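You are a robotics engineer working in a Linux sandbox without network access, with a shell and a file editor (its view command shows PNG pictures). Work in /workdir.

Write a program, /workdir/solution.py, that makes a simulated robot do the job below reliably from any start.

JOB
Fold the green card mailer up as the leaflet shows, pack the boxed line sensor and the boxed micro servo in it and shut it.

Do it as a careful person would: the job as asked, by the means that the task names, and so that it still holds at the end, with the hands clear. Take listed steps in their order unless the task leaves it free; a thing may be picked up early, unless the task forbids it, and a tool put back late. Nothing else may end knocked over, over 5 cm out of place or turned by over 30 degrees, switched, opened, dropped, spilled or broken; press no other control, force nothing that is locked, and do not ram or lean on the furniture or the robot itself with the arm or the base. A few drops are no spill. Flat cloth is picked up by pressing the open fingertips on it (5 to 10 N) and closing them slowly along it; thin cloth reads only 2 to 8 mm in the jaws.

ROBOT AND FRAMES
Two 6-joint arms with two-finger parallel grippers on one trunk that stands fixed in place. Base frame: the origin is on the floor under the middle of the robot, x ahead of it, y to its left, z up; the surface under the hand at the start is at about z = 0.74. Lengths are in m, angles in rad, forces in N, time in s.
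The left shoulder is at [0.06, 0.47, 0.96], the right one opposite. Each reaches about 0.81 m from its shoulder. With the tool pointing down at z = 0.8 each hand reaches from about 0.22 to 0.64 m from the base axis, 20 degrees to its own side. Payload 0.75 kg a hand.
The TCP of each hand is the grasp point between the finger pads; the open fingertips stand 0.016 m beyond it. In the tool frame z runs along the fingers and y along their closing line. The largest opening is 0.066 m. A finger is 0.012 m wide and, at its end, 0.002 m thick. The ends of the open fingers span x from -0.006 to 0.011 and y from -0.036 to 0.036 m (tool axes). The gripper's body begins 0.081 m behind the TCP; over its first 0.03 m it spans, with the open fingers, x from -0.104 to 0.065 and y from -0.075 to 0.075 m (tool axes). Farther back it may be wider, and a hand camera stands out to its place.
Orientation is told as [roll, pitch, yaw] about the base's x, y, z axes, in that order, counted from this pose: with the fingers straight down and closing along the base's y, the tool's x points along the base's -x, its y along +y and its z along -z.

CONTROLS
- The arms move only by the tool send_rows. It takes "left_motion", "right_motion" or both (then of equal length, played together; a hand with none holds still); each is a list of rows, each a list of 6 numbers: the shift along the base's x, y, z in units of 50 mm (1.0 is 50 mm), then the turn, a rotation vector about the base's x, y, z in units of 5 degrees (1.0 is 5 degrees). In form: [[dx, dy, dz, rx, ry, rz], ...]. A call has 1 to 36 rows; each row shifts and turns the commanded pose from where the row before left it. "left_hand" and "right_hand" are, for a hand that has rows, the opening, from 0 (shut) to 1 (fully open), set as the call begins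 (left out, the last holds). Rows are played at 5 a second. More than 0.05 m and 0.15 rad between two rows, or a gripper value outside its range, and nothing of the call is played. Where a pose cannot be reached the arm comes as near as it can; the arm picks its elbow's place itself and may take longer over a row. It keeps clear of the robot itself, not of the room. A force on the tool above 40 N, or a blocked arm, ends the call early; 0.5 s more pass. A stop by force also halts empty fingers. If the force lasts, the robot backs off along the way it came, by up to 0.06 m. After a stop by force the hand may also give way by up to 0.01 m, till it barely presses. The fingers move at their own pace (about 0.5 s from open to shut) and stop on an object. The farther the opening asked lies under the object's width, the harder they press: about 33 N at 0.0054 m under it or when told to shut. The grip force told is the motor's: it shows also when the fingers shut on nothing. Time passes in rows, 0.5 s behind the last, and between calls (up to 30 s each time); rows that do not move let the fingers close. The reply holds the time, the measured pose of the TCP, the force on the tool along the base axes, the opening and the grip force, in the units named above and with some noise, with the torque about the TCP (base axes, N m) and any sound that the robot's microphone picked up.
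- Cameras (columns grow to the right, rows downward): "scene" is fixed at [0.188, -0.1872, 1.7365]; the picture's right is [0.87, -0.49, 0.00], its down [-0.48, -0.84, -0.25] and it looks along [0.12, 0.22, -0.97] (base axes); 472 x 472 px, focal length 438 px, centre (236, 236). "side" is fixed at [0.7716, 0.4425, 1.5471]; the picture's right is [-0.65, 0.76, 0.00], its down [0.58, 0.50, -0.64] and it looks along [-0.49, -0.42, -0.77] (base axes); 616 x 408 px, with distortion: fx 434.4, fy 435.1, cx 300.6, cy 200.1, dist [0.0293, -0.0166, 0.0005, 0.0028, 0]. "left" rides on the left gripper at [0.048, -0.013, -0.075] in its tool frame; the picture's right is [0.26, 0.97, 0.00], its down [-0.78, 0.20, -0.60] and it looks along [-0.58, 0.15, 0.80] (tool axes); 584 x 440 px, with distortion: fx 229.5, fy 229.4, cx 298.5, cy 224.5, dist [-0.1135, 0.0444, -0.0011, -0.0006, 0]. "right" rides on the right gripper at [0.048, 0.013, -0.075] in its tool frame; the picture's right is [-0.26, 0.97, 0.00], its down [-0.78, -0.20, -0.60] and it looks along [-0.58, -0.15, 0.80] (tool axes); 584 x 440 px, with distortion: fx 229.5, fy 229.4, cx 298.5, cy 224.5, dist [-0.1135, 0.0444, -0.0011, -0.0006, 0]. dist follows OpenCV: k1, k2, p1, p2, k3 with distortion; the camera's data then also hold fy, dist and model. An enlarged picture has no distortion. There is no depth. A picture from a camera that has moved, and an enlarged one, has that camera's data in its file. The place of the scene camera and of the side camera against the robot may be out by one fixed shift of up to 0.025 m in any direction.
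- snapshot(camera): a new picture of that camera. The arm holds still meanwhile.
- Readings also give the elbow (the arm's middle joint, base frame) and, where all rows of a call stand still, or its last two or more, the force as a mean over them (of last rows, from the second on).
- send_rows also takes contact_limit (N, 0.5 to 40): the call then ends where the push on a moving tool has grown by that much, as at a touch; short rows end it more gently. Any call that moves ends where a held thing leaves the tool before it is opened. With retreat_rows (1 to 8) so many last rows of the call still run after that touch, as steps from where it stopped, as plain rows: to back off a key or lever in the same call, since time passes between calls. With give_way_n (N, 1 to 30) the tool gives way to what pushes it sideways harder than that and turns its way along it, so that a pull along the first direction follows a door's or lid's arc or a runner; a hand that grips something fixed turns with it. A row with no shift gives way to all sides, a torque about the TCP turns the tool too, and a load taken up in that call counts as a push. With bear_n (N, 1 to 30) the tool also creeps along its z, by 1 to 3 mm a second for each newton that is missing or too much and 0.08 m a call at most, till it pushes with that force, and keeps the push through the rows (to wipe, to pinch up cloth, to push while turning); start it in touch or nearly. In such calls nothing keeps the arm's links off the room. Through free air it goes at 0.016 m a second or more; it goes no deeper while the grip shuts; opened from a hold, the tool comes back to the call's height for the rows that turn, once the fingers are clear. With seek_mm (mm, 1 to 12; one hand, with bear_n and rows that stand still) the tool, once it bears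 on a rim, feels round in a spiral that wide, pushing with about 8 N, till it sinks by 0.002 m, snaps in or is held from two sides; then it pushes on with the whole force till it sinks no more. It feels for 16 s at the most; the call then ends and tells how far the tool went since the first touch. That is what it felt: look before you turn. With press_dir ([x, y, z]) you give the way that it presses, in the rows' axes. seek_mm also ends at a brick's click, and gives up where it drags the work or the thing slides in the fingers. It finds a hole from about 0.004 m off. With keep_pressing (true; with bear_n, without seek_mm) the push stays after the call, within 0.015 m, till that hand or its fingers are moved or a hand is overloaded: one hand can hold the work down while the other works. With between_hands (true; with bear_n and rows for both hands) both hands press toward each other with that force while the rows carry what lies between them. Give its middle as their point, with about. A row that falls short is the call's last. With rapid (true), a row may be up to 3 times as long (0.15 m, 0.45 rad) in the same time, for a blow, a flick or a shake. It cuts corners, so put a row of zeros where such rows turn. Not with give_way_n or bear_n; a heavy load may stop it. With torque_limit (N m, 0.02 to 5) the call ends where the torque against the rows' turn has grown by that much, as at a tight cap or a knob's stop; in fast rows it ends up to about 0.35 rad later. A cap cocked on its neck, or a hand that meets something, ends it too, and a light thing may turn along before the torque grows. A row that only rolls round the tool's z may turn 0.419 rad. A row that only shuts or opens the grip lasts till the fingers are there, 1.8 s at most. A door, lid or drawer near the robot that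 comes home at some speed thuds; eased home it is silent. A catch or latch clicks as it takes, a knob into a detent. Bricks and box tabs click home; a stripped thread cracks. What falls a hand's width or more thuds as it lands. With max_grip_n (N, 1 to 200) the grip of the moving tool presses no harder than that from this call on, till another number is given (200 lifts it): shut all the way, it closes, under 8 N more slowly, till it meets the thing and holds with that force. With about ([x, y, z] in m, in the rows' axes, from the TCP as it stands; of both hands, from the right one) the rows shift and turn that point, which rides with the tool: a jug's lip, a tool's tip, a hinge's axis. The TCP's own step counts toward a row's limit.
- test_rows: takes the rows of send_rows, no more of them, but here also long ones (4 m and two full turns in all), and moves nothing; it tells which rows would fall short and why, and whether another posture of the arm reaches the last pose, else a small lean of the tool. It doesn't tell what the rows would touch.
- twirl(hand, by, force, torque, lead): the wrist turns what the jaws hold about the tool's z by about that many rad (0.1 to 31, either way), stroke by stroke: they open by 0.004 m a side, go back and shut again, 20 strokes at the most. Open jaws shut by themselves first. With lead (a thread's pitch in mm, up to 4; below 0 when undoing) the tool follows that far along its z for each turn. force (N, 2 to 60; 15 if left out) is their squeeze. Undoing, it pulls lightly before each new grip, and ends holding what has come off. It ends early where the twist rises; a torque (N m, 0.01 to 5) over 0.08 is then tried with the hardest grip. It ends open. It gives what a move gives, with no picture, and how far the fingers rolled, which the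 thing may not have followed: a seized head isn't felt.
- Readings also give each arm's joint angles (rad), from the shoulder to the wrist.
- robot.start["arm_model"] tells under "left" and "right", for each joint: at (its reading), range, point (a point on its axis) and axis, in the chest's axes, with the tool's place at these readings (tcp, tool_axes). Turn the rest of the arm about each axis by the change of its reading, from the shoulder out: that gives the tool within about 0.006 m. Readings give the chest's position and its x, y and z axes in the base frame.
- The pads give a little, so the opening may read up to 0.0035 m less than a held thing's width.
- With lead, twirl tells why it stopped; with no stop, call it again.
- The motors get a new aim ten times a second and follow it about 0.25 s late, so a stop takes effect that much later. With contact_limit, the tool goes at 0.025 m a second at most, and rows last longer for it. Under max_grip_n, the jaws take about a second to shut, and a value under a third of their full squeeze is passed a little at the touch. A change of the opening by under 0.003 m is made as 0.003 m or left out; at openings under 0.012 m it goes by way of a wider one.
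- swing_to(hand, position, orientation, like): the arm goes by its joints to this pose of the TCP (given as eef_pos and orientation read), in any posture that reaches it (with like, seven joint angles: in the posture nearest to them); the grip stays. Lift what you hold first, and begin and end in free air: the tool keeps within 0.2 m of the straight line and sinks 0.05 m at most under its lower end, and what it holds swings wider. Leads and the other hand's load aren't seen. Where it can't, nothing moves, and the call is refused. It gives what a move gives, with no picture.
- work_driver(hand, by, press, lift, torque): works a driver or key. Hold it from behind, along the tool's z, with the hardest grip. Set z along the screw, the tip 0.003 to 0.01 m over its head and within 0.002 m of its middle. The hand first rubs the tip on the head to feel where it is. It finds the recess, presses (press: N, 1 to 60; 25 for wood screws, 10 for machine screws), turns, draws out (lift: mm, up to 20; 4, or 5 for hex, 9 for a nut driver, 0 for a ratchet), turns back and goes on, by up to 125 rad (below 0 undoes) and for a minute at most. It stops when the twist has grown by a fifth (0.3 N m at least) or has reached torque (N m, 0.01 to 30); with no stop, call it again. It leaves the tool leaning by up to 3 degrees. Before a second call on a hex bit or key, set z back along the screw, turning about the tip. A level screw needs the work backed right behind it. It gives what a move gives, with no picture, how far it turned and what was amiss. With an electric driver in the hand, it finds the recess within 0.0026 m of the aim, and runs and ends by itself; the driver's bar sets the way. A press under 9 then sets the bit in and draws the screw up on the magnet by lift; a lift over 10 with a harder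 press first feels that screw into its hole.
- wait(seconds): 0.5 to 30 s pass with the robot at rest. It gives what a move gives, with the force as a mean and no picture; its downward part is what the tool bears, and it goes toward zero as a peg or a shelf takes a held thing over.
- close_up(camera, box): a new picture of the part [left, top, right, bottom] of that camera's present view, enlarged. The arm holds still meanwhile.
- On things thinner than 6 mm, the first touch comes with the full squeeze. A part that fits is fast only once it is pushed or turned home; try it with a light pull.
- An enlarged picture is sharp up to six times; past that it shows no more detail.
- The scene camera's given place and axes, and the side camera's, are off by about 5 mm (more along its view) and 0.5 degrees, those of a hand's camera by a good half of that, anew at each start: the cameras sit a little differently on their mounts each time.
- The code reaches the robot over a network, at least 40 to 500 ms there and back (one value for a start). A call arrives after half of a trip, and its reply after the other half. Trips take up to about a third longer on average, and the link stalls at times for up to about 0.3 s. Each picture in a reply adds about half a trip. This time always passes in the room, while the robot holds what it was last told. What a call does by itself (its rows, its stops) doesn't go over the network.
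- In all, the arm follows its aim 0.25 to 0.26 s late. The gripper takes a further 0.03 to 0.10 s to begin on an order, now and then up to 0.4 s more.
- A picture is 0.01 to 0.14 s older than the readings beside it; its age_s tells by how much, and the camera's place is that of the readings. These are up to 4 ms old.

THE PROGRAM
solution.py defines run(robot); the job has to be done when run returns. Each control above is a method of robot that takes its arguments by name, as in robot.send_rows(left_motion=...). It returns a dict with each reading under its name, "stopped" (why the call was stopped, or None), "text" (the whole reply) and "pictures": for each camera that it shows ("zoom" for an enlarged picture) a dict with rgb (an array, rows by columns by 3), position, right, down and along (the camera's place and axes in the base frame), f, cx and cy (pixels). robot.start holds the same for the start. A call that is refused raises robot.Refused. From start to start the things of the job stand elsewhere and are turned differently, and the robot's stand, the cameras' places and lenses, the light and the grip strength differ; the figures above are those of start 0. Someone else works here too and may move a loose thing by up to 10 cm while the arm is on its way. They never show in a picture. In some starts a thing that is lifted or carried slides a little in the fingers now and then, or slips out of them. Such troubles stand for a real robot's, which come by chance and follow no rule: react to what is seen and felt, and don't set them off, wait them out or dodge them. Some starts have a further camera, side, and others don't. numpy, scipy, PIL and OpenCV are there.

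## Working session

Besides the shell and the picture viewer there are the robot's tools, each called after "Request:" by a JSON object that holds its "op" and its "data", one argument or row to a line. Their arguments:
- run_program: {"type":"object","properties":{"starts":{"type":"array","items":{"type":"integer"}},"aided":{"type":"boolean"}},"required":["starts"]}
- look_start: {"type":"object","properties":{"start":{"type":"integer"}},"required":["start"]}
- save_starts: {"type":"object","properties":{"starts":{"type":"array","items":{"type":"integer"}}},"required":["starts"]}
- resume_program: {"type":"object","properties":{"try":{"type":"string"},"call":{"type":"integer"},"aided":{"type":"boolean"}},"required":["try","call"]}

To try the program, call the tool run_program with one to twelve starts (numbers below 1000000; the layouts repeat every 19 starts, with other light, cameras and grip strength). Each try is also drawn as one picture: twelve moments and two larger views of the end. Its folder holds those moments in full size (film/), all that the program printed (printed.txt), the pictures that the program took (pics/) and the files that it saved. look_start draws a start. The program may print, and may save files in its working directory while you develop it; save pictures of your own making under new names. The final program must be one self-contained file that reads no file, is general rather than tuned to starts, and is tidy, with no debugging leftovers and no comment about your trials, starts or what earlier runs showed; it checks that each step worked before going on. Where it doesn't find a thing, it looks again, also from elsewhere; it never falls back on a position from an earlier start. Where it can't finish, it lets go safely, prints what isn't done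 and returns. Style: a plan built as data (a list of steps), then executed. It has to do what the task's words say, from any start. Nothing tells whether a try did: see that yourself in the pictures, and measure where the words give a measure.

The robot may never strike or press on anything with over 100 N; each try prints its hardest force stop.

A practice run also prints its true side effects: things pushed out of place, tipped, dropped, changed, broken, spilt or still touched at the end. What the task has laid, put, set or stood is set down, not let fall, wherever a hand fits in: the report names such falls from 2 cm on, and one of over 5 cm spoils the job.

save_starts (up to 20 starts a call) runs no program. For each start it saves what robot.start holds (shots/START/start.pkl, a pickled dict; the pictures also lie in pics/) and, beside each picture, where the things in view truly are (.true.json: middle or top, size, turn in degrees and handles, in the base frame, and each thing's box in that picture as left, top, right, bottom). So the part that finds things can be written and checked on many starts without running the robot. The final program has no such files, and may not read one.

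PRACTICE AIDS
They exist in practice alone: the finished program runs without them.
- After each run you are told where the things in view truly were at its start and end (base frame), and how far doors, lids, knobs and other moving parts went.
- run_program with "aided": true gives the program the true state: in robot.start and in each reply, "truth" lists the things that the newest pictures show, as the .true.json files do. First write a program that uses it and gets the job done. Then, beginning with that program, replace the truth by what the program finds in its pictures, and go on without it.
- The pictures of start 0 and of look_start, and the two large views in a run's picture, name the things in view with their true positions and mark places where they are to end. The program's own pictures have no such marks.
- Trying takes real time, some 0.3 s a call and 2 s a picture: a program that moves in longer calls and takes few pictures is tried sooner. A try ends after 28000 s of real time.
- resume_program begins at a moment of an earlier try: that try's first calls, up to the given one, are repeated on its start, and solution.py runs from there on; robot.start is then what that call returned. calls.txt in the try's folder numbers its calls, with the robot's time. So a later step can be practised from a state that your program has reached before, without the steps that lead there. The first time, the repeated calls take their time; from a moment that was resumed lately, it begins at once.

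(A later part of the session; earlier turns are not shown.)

View /tmp/m.png

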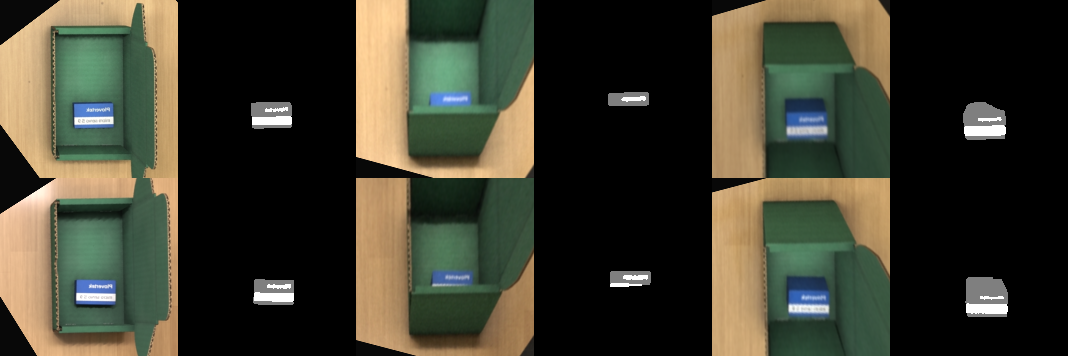

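```bash
cd /workdir; wc f/*.py; grep -n "STEP\|SURVEY" runs/047_start3/log.txt | tail -40
```

```text
   143    775   5460 f/a_base.py
   116    684   5390 f/b_model.py
   271   1754  14318 f/c_vision.py
   191   1120   9970 f/d_motion.py
   105    442   6261 f/dev.py
    64    333   5051 f/dry.py
   230   1336  12199 f/e_job.py
     3     13    260 f/ed.py
   506   3858  28739 f/g_moves.py
   138    742   6305 f/h_plan.py
    36    137   1784 f/margins.py
    21     80   1356 f/t_cal.py
    34    148   2923 f/t_look.py
  1858  11422 100016 total
62:STEP raise a wing 1
71:176.0 SURVEY [349.7 5.7 4.6] q0.97 Li5 Lw44 Ri5 | dpose[1.7 -4.3 -0.4] Li:0/5 Ri:0/5
72:STEP crease the front and back walls 0
90:235.8 SURVEY [351.7 2.6 6.3] q0.93 F24 B56 Lt-3 Li8 Rt-3 Ri6 | dpose[2.7 -4.4 -0.7] Li:0/8 Ri:0/6
91:STEP stand the back wall up 0
102:280.5 SURVEY [349.2 3.5 7.1] q0.83 F24 B93 lid3 Lo-3 Lt-3 Li10 Lbe-28 Lw5 Rt-3 Ri7 Rbe-28 | dpose[2.2 -4.5 -0.9] Li:0/10 Ri:0/7 Rbe:-32/-28
111:298.9 SURVEY [387.6 -1.7 1.8] q0.92 F24 B91 lid4 Lt-4 Li9 Lbe-28 Lw6 Rt-3 Ri7 Rbe-29 | dpose[2.6 -4.7 -1.2] Ri:0/7 Li:0/9
112:STEP stand the front wall up 0
122:342.1 SURVEY [391.5 -1.7 0.3] q0.86 F90 B88 lid4 Lo-3 Lt-3 Li10 Lfe-23 Lbe-26 Lw6 Ri8 Rfe-22 Rbe-33 | dpose[2.5 -4.7 -0.7] Li:0/10 Ri:0/8 Lbe:-31/-26
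123:STEP turn the left back ear in 0
133:377.5 SURVEY [391.2 -2.5 0.3] q0.85 F90 B82 Lt-3 Li8 Lfe-23 Lbe94 Lw6 Ri6 Rfe-22 Rbe-33 | dpose[2.2 -4.5 -0.7] Li:0/8 Ri:0/6 Rfe:-26/-22
134:STEP turn the left front ear in 0
143:412.4 SURVEY [391.6 -2.6 0.3] q0.83 F87 B83 Lo-3 Lt-3 Li10 Lfe92 Lbe94 Lw6 Ri7 Rfe-25 Rbe-33 | dpose[2.6 -4.6 -0.7] Ri:0/7 Li:0/10
144:STEP turn the right back ear in 0
153:448.4 SURVEY [391.2 -2.2 0.3] q0.79 F88 B84 Lo-3 Li9 Lfe92 Lbe94 Lw5 Ri6 Rfe-25 Rbe89 | dpose[2.2 -5.2 -0.7] Li:0/9 Ri:0/6
154:STEP turn the right front ear in 0
164:486.3 SURVEY [391.8 -2.1 0.4] q0.81 F87 B84 Li7 Lfe92 Lbe93 Lw4 Ri7 Rfe88 Rbe90 | dpose[2.8 -5.1 -0.6] Li:0/7 Ri:0/7
165:STEP raise the left side wall 0
182:526.6 SURVEY [390.9 -3.7 0.3] q0.78 F88 B83 Lo48 Lt16 Li8 Lfe92 Lbe94 Lw5 Ri6 Rfe88 Rbe89 | dpose[1.9 -4.7 -0.7] Li:1/8 Lt:23/16 Ri:0/6
183:STEP raise the right side wall 0
200:569.3 SURVEY [390.1 -2.3 0.5] q0.87 F87 B82 lid3 Lo47 Lt9 Li16 Lfe92 Lbe94 Lw5 Ro47 Rt14 Ri10 Rfe88 Rbe89 | dpose[2.1 -5.3 -0.5] Ri:2/10 Li:1/16 Rt:21/14 Lt:23/9
201:STEP roll the left side wall over 0
227:643.9 SURVEY [391.1 -6.3 0.3] q0.85 F87 B91 Lo89 Lt62 Li54 Lfe92 Lbe93 Lw6 Ro45 Rt9 Ri14 Rfe89 Rbe90 | dpose[3.1 -5.3 -0.7] Ri:2/14 Rt:20/9 Lt:80/62 Li:99/54
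228:STEP roll the right side wall over 0
254:719.9 SURVEY [391.1 -4.4 -0.1] q0.88 F87 B90 Lo90 Lt62 Li54 Lfe98 Lbe77 Lw7 Ro87 Rt70 Ri116 Rfe89 Rbe90 | dpose[3.1 -4.4 -1.1] Rt:81/70 Lt:80/62 Ri:98/116 Lfe:90/98 Li:99/54 Lbe:90/77
255:STEP pack the boxed micro servo 0
266:743.6 SURVEY [391.2 -4.5 -0.1] q0.88 F87 B90 Lo90 Lt61 Li56 Lfe107 Lbe76 Lw7 Ro87 Rt66 Ri120 Rfe89 Rbe90 | dpose[3.2 -4.5 -1.1] Rt:81/66 Lt:80/61 Ri:98/120 Lfe:90/107 Li:99/56 Lbe:90/76
267:STEP pack the boxed micro servo 1
282:778.1 SURVEY [389.9 -2.7 -0.4] q0.87 F87 B90 lid3 Lo90 Lt60 Li56 Lfe112 Lbe77 Lw6 Ro88 Rt64 Ri122 Rfe89 Rbe90 | dpose[2.9 -4.7 -0.4] Rt:81/64 Lt:80/60 Lfe:90/112 Ri:98/122 Li:99/56 Lbe:90/77
283:STEP pack the boxed micro servo 2
291:800.6 SURVEY [368.1 -45.3 -5.8] q0.85 F84 B93 Lo89 Lt60 Li44 Lfe110 Lbe76 Lw-5 Ro88 Rt62 Ri123 Rfe89 Rbe90 | dpose[5.1 -6.3 -0.8] Rt:81/62 Ri:98/123 Lt:80/60 Lfe:90/110
302:818.5 SURVEY [395.0 -0.2 -1.0] q0.85 F83 B94 Lo90 Lt62 Li40 Lfe105 Lbe76 Lw-4 Ro87 Rt65 Ri120 Rfe89 Rbe90 | dpose[7.0 -5.2 -1.0] Lt:80/62 Rt:81/65 Lfe:90/105 Li:99/40 Ri:98/120 Lbe:90/76
303:STEP straighten the front wall 0
310:837.9 SURVEY [390.8 -0.4 -1.3] q0.85 F90 B89 lid3 Lo90 Lt61 Li35 Lfe92 Lbe78 Lw-4 Ro88 Rt63 Ri123 Rfe89 Rbe90 | dpose[2.8 -4.4 -0.3] Rt:81/63 Lt:80/61 Ri:98/123 Li:99/35 Lbe:90/78
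311:STEP pack the boxed micro servo 3
319:858.6 SURVEY [376.9 -59.3 -1.4] q0.82 F91 B90 lid4 Lo89 Lt60 Li32 Lfe92 Lbe77 Lw-4 Ro89 Rt60 Ri125 Rfe89 Rbe90 | dpose[0.9 -5.3 -0.4] Rt:81/60 Ri:98/125 Lt:80/60
330:876.8 SURVEY [390.9 1.5 -1.9] q0.84 F90 B90 lid3 Lo90 Lt62 Li33 Lfe77 Lbe81 Lw-4 Ro91 Rt55 Ri131 Rfe89 Rbe90 | dpose[2.9 -4.5 -0.9] Lt:80/62 Rt:81/55 Lfe:90/77 Li:99/33 Ri:98/131 Lbe:90/81
331:STEP pack the boxed micro servo 4
339:899.6 SURVEY [362.5 -37.9 -12.8] q0.90 F90 B90 lid4 Lo89 Lt60 Li34 Lfe76 Lbe92 Lw-4 Ro91 Rt53 Ri132 Rfe89 Rbe90 | dpose[2.5 -4.9 -0.8] Rt:81/53 Ri:98/132 Lt:80/60 Lfe:90/76
350:917.0 SURVEY [392.1 -0.8 -1.2] q0.87 F90 B90 Lo90 Lt61 Li31 Lfe77 Lbe92 Lw-5 Ro90 Rt52 Ri133 Rfe89 Rbe90 | dpose[2.1 -4.8 -0.2] Rt:81/52 Lt:80/61 Lfe:90/77 Ri:98/133 Li:99/31
```

```bash
cd /workdir/f; cat e_job.py h_plan.py
```

```text
# ---------------------------------------------------------------------------------------------------- the job's state

FLAT = dict.fromkeys(CREASES, 0.0)
WIDE_OPEN = dict.fromkeys(HANDS, FULL_GAP)
LOOKOUT = ((335, 310, 210), leaning(0, 0, 0))
OTHER_LOOKOUT = ((290, 270, 260), leaning(8, -6, 25))
PART_LOOKOUTS = [((290, 300, 190), leaning(14, 0, 90)), ((330, 150, 240), leaning(12, -8, 110)),
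                 ((390, 390, 200), leaning(16, 0, 70))]
SIGHTING_POSES = [((380, 190, 130), leaning(0, 12, 30)), ((420, 130, 90), leaning(-25, 20, 75)),
                  ((480, 130, 70), leaning(0, 14, 90)), ((450, 190, 60), leaning(-15, 48, 30)),
                  ((350, 110, 60), leaning(0, 35, 0)), ((390, 110, 60), leaning(-14, 17, 270)),
                  ((390, 210, 70), leaning(-4, 12, 280)), ((350, 170, 150), leaning(-10, 25, 200)),
                  ((400, 150, 120), leaning(-10, 50, 90)), ((335, 240, 210), leaning(0, 0, 0))]
ARM_SPREAD = np.array([0.03, 0.015, 0.015, 0.06, 0.04, 0.08] + [3] * 3 + [0.005] * 3)
Sight = namedtuple('Sight', 'hand joints nominal camera pivot weight')


class Job:
    """What is known about the mailer and the parts, and the means of finding it out."""

    def __init__(self, robot):
        self.rig = Rig(robot)
        self.pose, self.fold = None, dict(FLAT)
        self.views = []
        self.parts = {}
        self.packed = set()
        self.clicks = Counter()
        self.tries = Counter()

    def to_lookout(self, lookout=LOOKOUT):
        self.rig.move(both(lookout), 220, WIDE_OPEN, rest=1, by_joints=True)

    def to_work_frame(self, points):
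        return np.asarray(points, float) @ turn(Z, self.pose[2]).T + (*self.pose[:2], 0)

    def to_mailer_frame(self, pose):
        return np.r_[(turn(Z, -self.pose[2]) @ (*(pose - self.pose)[:2], 0))[:2], pose[2] - self.pose[2]]

    def find_blank(self):
        """The flat blank in the scene camera, with the hands first in one place and then in another."""
        for lookout in (LOOKOUT, OTHER_LOOKOUT, LOOKOUT):
            self.to_lookout(lookout)
            tracker = Tracker([self.rig.look('scene')], (0, 0, 0), FLAT)
            tracker.search()
            self.pose = tracker.pose
            view = self.rig.look('scene', self.surroundings(40))
            sight = sight_blank(view, self.pose, np.array([25, 25, 20, 0.01, 0.01, 0.1]))
            if sight:
                return sight[0]
        raise GiveUp('the flat mailer is nowhere to be seen')

    def calibrate(self):
        """Find the errors of both arms and of all cameras from pictures of the flat blank."""
        for _ in range(3):
            before = self.find_blank()
            guess, sights = self.pose, []
            for waypoint in SIGHTING_POSES:
                paths = both(waypoint)
                shift = np.clip(guess[1] + 0.8 * guess[2], -70, 100) * V
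                self.rig.move({hand: [path[0]._replace(tip=path[0].tip + shift)] for hand, path in paths.items()}, 220,
                              rest=1, by_joints=True)
                sights += filter(None, map(self.sight_with, HANDS))
                self.adjust(sights, guess)
            view = self.rig.look('scene', self.surroundings(40))
            after = sight_blank(view, guess, np.array([25, 25, 20, 0.01, 0.01, 0.1]))
            enough = min(Counter(sight.hand for sight in sights)[hand] for hand in HANDS) >= 5
            if enough and after and np.abs(after[0].across(CORNERS) - before.across(CORNERS)).max() < 3:
                scene = after[0].from_mailer((0, 0, -self.pose[2]))
                self.rig.scene = self.rig.scene._replace(eye=scene.eye + (*self.pose[:2], 0), axes=scene.axes)
                return
        raise GiveUp('the arms could not be measured against the mailer')

    def sight_with(self, hand):
        arm, picture = self.rig.arms[hand], self.rig.shoot(hand)
        nominal = Camera.of(picture)
        tracker = Tracker([View(arm.camera(nominal, arm.joints, arm.errors), picture['rgb'])], self.pose, FLAT)
        tracker.slide(8)
        sight = sight_blank(tracker.views[0], tracker.pose, np.array([20, 20, 20, 0.08, 0.08, 0.08]))
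        if sight:
            covariance = 2 * sight[2] + np.diag([0.25] * 3 + [0.0015] * 3) ** 2
            return Sight(hand, arm.joints, nominal, *sight[:2], np.linalg.inv(np.linalg.cholesky(covariance)))

    def adjust(self, sights, guess):
        """The blank's pose and the arms' errors that best explain the sights."""
        def misfit(x):
            rows = [np.zeros(1)]
            for hand, joints, nominal, seen, pivot, weight in sights:
                errors = x[3:15] if hand == 'left' else x[15:]
                camera = self.rig.arms[hand].camera(nominal, joints, errors).from_mailer(guess + x[:3])
                twist = camera.axes @ seen.axes.T
                rows.append(weight @ np.r_[camera.eye - pivot - twist @ (seen.eye - pivot), rotvec(twist)])
            return np.concatenate(rows)

        x = least_squares(misfit, np.r_[25, 25, 3, ARM_SPREAD, ARM_SPREAD], (1e4, 1e4, 10, 4, 3))[0]
        self.pose, self.rig.arms['left'].errors, self.rig.arms['right'].errors = guess + x[:3], x[3:15], x[15:]

    def surroundings(self, margin, *folds):
        corners = np.vstack([np.vstack(outlines(fold)) for fold in (self.fold, *folds)])
        return self.to_work_frame(np.vstack([corners + margin * way for way in (U, -U, V, -V)]))

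    def survey(self, *outcomes):
        """Measure the mailer with the hands clear of it; outcomes tell how the creases just worked on may stand."""
        guesses = [{**self.fold, **outcome} for outcome in outcomes] + [self.fold]
        changed = [crease for crease in CREASES if any(crease in outcome for outcome in outcomes)]
        for lookout, narrow in ((LOOKOUT, True), (LOOKOUT, False), (OTHER_LOOKOUT, False)):
            self.to_lookout(lookout)
            points = self.surroundings(30, *guesses) if narrow else None
            self.views = [self.rig.look(name, points) for name in ('scene', *HANDS)]
            fits = []
            for fold in guesses:
                tracker = Tracker(self.views, self.pose, fold)
                if not narrow:
                    tracker.search()
                fits.append((tracker.fit(changed), tracker))
                if fits[-1][0] > 0.85:
                    break
            quality, tracker = max(fits, key=lambda fit: fit[0])
            if quality > 0.65:
                self.pose, self.fold = tracker.pose, tracker.fold
                return quality
        raise GiveUp('the mailer cannot be made out in the pictures')

    def follow(self, bends):
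        """In the middle of a manoeuvre, with some creases bent about so: measure how far the mailer has slid."""
        fold = {**self.fold, **bends}
        points = self.surroundings(20, fold)
        tracker = Tracker([self.rig.look(name, points) for name in ('scene', *HANDS)], self.pose, fold)
        tracker.slide()
        tracker.refine((8, 5, 3), list(bends))
        if tracker.quality() < 0.5 or np.abs(tracker.pose - self.pose).max() > 30:
            raise Setback('the mailer has slid away')
        self.pose = tracker.pose

    def glance(self):
        """With the hands about to touch it: make sure that the mailer still lies where it did."""
        tracker = Tracker([self.rig.look('scene', self.surroundings(20))], self.pose, self.fold)
        hits, misses = (count.sum() for count in tracker.tally())
        if misses > hits + 10:
            raise Setback('the mailer has been moved')

    def locate(self, part):
        """Find a part on the bench, looking from one place after another."""
        likely = 'left' if self.parts.get(part, (0, part.berth))[1] > 0 else 'right'
        for waypoint in PART_LOOKOUTS:
            for hand in (likely, OTHER[likely]):
                self.rig.move({hand: [mirrored(waypoint, hand)], OTHER[hand]: [mirrored(LOOKOUT, OTHER[hand])]}, 220,
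                              WIDE_OPEN, rest=1, by_joints=True)
                for camera in (hand, 'scene'):
                    pose = find_part(self.rig.look(camera), part, (430, 260 * SIGN[hand]), 260, cell=2.5)
                    if pose is not None:
                        self.parts[part] = pose
                        return pose
        raise GiveUp(f'the {part.name} is nowhere to be seen')

    def check_contents(self):
        """While the finished tray stands open, note which parts lie in it."""
        if not all(side_rolled(self.fold, side) for side in HANDS) or self.fold['lid'] > 30:
            return
        for part in (SERVO, SENSOR):
            self.packed.discard(part)
            for view in self.views:
                pose = find_part(view, part, self.pose, 75)
                if pose is not None and (np.abs(self.to_mailer_frame(pose)[:2]) < (35, 68)).all():
                    self.parts[part] = pose
                    self.packed.add(part)
                    break

    def lane(self):
        """The v of the strip of floor between the two packed parts."""
        return np.mean([self.to_mailer_frame(self.parts[part])[1] - np.sign(part.berth) * part.size[1] / 2
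                        for part in self.packed])

    def withdraw(self):
        """Let go, and draw each hand back along its fingers, up, and out to its side."""
        paths, gaps = {}, {}
        for hand, arm in self.rig.arms.items():
            tip, axes = arm.pose()
            paths[hand] = [(tip, axes)] * 2
            if abs(tip[1]) < 280 or tip[2] < 120:
                back = tip - 80 * axes[:, 2]
                aside = np.array([min(tip[0], 440), max(SIGN[hand] * back[1], 200) * SIGN[hand], max(tip[2], 170)])
                paths[hand] = [(back if joints_for(hand, back, axes) is not None else tip + (-15, 30 * SIGN[hand], 40), axes),
                               (aside, axes)]
            gaps[hand] = max(arm.gap + 12, 30) if arm.gap > 1 else 8
        self.rig.move({hand: [self.rig.arms[hand].pose()] for hand in HANDS}, 60, gaps, rest=3, max_grip_n=FULL_GRIP)
        self.rig.move(paths, 100)


class Site:
    """The mailer's frame for a manoeuvre. These are written with the left hand at work on the mailer's left side
    and the right hand holding; for the right hand the site mirrors them."""

    def __init__(self, job, hand, attempt):
        self.job, self.rig, self.attempt = job, job.rig, attempt
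        self.hand = hand or ('left' if job.pose[1] > 0 else 'right')
        self.arm = job.rig.arms[self.hand]
        self.pinned_at = job.pose

    def bend(self, crease):
        return self.job.fold[crease if crease in PANELS else f'{self.hand} {crease}']

    def place(self, waypoint, hand):
        """The working hand follows the mailer when it slides; the holding hand keeps its place."""
        tip, axes, push = mirrored(waypoint, self.hand)
        x, y, yaw = self.job.pose if hand == self.hand else self.pinned_at
        heading = turn(Z, yaw)
        return Waypoint(heading @ tip + (x, y, 0), heading @ axes, heading @ push)

    def holding_at(self):
        tip = self.rig.arms[OTHER[self.hand]].pose()[0] - (*self.pinned_at[:2], 0)
        return turn(Z, -self.pinned_at[2]) @ tip * (1, SIGN[self.hand], 1)

    def move(self, speed, work=(), hold=(), gap=None, hold_gap=None, **options):
        roles = ((self.hand, work, gap), (OTHER[self.hand], hold, hold_gap))
        self.rig.move({hand: [self.place(waypoint, hand) for waypoint in path] for hand, path, _ in roles if path}, speed,
                      {hand: width for hand, _, width in roles if width is not None}, **options)

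    def approach(self, work=(), hold=(), gap=None, hold_gap=None):
        """Swing in from the lookout and check on the mailer once more."""
        self.move(200, work, hold, gap, hold_gap, by_joints=True)
        self.job.glance()

    def make_up(self, waypoint):
        """If the working hand has fallen short of a waypoint, aim that much beyond it."""
        aim = self.place(waypoint, self.hand)
        short = aim.tip - self.arm.pose()[0]
        if np.linalg.norm(short) > 1.5:
            self.rig.move({self.hand: [aim._replace(tip=aim.tip + short.clip(-12, 12))]}, 30, rest=1)


# ---------------------------------------------------------------------------------------------------- the plan

Step = namedtuple('Step', 'name hand action done stand outcomes tries', defaults=[None, [], 3])

# Where the mailer has to lie for both arms to reach: the least and the greatest x, y and yaw.
NEAR = np.array([(330, -6, -1), (358, 24, 10)])
CRANK = np.array([(340, -15, -2), (368, 30, 10)])
NEARER = np.array([(320, -15, -1), (362, 30, 12)])
AHEAD = np.array([(380, -20, -5), (406, 20, 5)])
TRAY = np.array([(374, -24, -5), (406, 24, 5)])
LID = np.array([(364, -18, -5), (399, 18, 5)])


def bent(crease, least):
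    return lambda job: job.fold[crease] >= least


def either(*conditions):
    return lambda job: any(condition(job) for condition in conditions)


def every(*conditions):
    return lambda job: all(condition(job) for condition in conditions)


def locked(side):
    return lambda job: side_rolled(job.fold, side)


def raised(side):
    return every(bent(f'{side} outer', 14), lambda job: job.fold[f'{side} top'] + job.fold[f'{side} inner'] > 12)


def out_of_the_way(part):
    return either(lambda job: part in job.packed or abs(job.parts.get(part, 0 * Z)[1]) > 315, every(*map(raised, HANDS)))


def tried(name, times):
    return lambda job: job.tries[name] >= times


def side_wall_steps(side):
    """A wall whose tabs did not click when it was pressed is squeezed anew."""
    roll, press = f'roll the {side} side wall over', f"click the {side} wall's tabs home"

    def folded(outer, top, inner):
        return {f'{side} outer': outer, f'{side} top': top, f'{side} inner': inner, 'back': 88}

    def clicked(job):
        return job.clicks[side] >= 2

    return [Step(roll, side, roll_side, either(clicked, every(locked(side), lambda job: job.tries[roll] > job.tries[press])),
                 TRAY, [folded(90, 78, 101), folded(52, 48, 62), folded(48, 42, 10)], 5),
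            Step(press, side, seat_tabs, clicked, TRAY, [folded(90, 78, 101), folded(52, 48, 62)], 5)]


EARS = [(side, end) for side in HANDS for end in ('back', 'front')]
EARS_BEGUN = either(*[bent(f'{side} {end} ear', 45) for side, end in EARS], *map(locked, HANDS))
SHUT = bent('lid', 84)
PLAN = [
    *[Step(f'set the {part.name} aside', 'left', partial(set_aside, part), out_of_the_way(part), tries=4)
      for part in (SENSOR, SERVO)],
    Step('raise a wing', 'left', raise_wing, either(bent('left wing', 37), bent('back', 35)), NEAR,
         [{'left wing': 45}], 6),
    Step('crease the front and back walls', 'left', crease_walls, bent('back', 35), CRANK,
         [{'front': 25, 'back': 54, 'left wing': 5}]),
    Step('stand the back wall up', 'left', set_back_wall,
         either(every(bent('back', 76), tried('stand the back wall up', 1)), bent('front', 60)), NEARER,
         [{'back': 92, 'left back ear': -30, 'right back ear': -30}]),
    Step('stand the front wall up', 'left', set_front_wall, either(bent('front', 86), EARS_BEGUN), AHEAD,
         [{'front': 90, 'left front ear': -14, 'right front ear': -14}], 5),
    *[Step(f'turn the {side} {end} ear in', side, partial(set_ear, end), either(bent(f'{side} {end} ear', 79), raised(side)),
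           TRAY, [{f'{side} {end} ear': 90}], 4) for side, end in EARS],
    Step('straighten the front wall', 'left', nudge_front_wall,
         either(bent('front', 85), every(*map(locked, HANDS)), tried('straighten the front wall', 3),
                every(bent('front', 83), tried('straighten the front wall', 1))), TRAY, [{'front': 87}]),
    *[Step(f'raise the {side} side wall', side, raise_side, raised(side), TRAY,
           [{f'{side} outer': outer, f'{side} top': top, f'{side} inner': 2} for outer, top in ((47, 21), (21, 46))], 4)
      for side in HANDS],
    *side_wall_steps('left'),
    *side_wall_steps('right'),
    *[Step(f'pack the {part.name}', 'left', partial(pack, part), lambda job, part=part: part in job.packed, TRAY, tries=5)
      for part in (SERVO, SENSOR)],
    *[Step(f'turn the {side} wing in', side, set_wing, either(bent(f'{side} wing', 82), SHUT), TRAY, [{f'{side} wing': 89}])
      for side in HANDS],
    Step('crease the tuck flap', None, crease_tuck, either(bent('tuck', 28), SHUT), LID, [{'tuck': 40}]),
    Step('shut the lid', None, shut_lid, SHUT, LID, [{'lid': 90, 'tuck': 88}, {'lid': 50, 'tuck': 70}]),
]


def square_up(job, stand, strictly):
    """Bring the mailer to where both arms can do the next step. Tells whether it had to be moved."""
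    if (abs(job.pose - stand.mean(0)) <= np.ptp(stand, axis=0) * (0.36 if strictly else 0.5)).all():
        return False
    job.tries['square the mailer up'] += 1
    if job.tries['square the mailer up'] > 20:
        raise GiveUp('the mailer does not stay where it is put')
    (carry_tray if job.fold['front'] > 70 else drag_blank)(job, stand.mean(0))
    return True


def execute(job, plan):
    """Carry out the first step that is not done, look at the result, and so on."""
    while step := next((step for step in plan if not step.done(job)), None):
        outcomes, clicks = [], job.rig.clicks
        try:
            attempt = job.tries[step.name]
            if step.stand is None or not square_up(job, step.stand, strictly=attempt > 0):
                if attempt >= step.tries:
                    raise GiveUp(f'could not {step.name}')
                job.tries[step.name] += 1
                outcomes = step.outcomes
                step.action(Site(job, step.hand, attempt))
        except Setback as reason:
            print(f'Setback while trying to {step.name}: {reason}')
            job.withdraw()
        job.clicks[step.hand] += job.rig.clicks - clicks
        job.survey(*outcomes)
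        job.check_contents()


def run(robot):
    job = Job(robot)
    try:
        job.calibrate()
        for part in (SENSOR, SERVO):
            job.locate(part)
        job.survey()
        execute(job, PLAN)
        print('The mailer is folded, packed and shut.')
    except (GiveUp, Setback, robot.Refused) as reason:
        print(f'Stopping: {reason}.')
        print('Not done:', '; '.join(step.name for step in PLAN if not step.done(job)))
        try:
            job.withdraw()
            job.to_lookout()
        except (Setback, robot.Refused):
            print('The hands could not be drawn back fully.')
```

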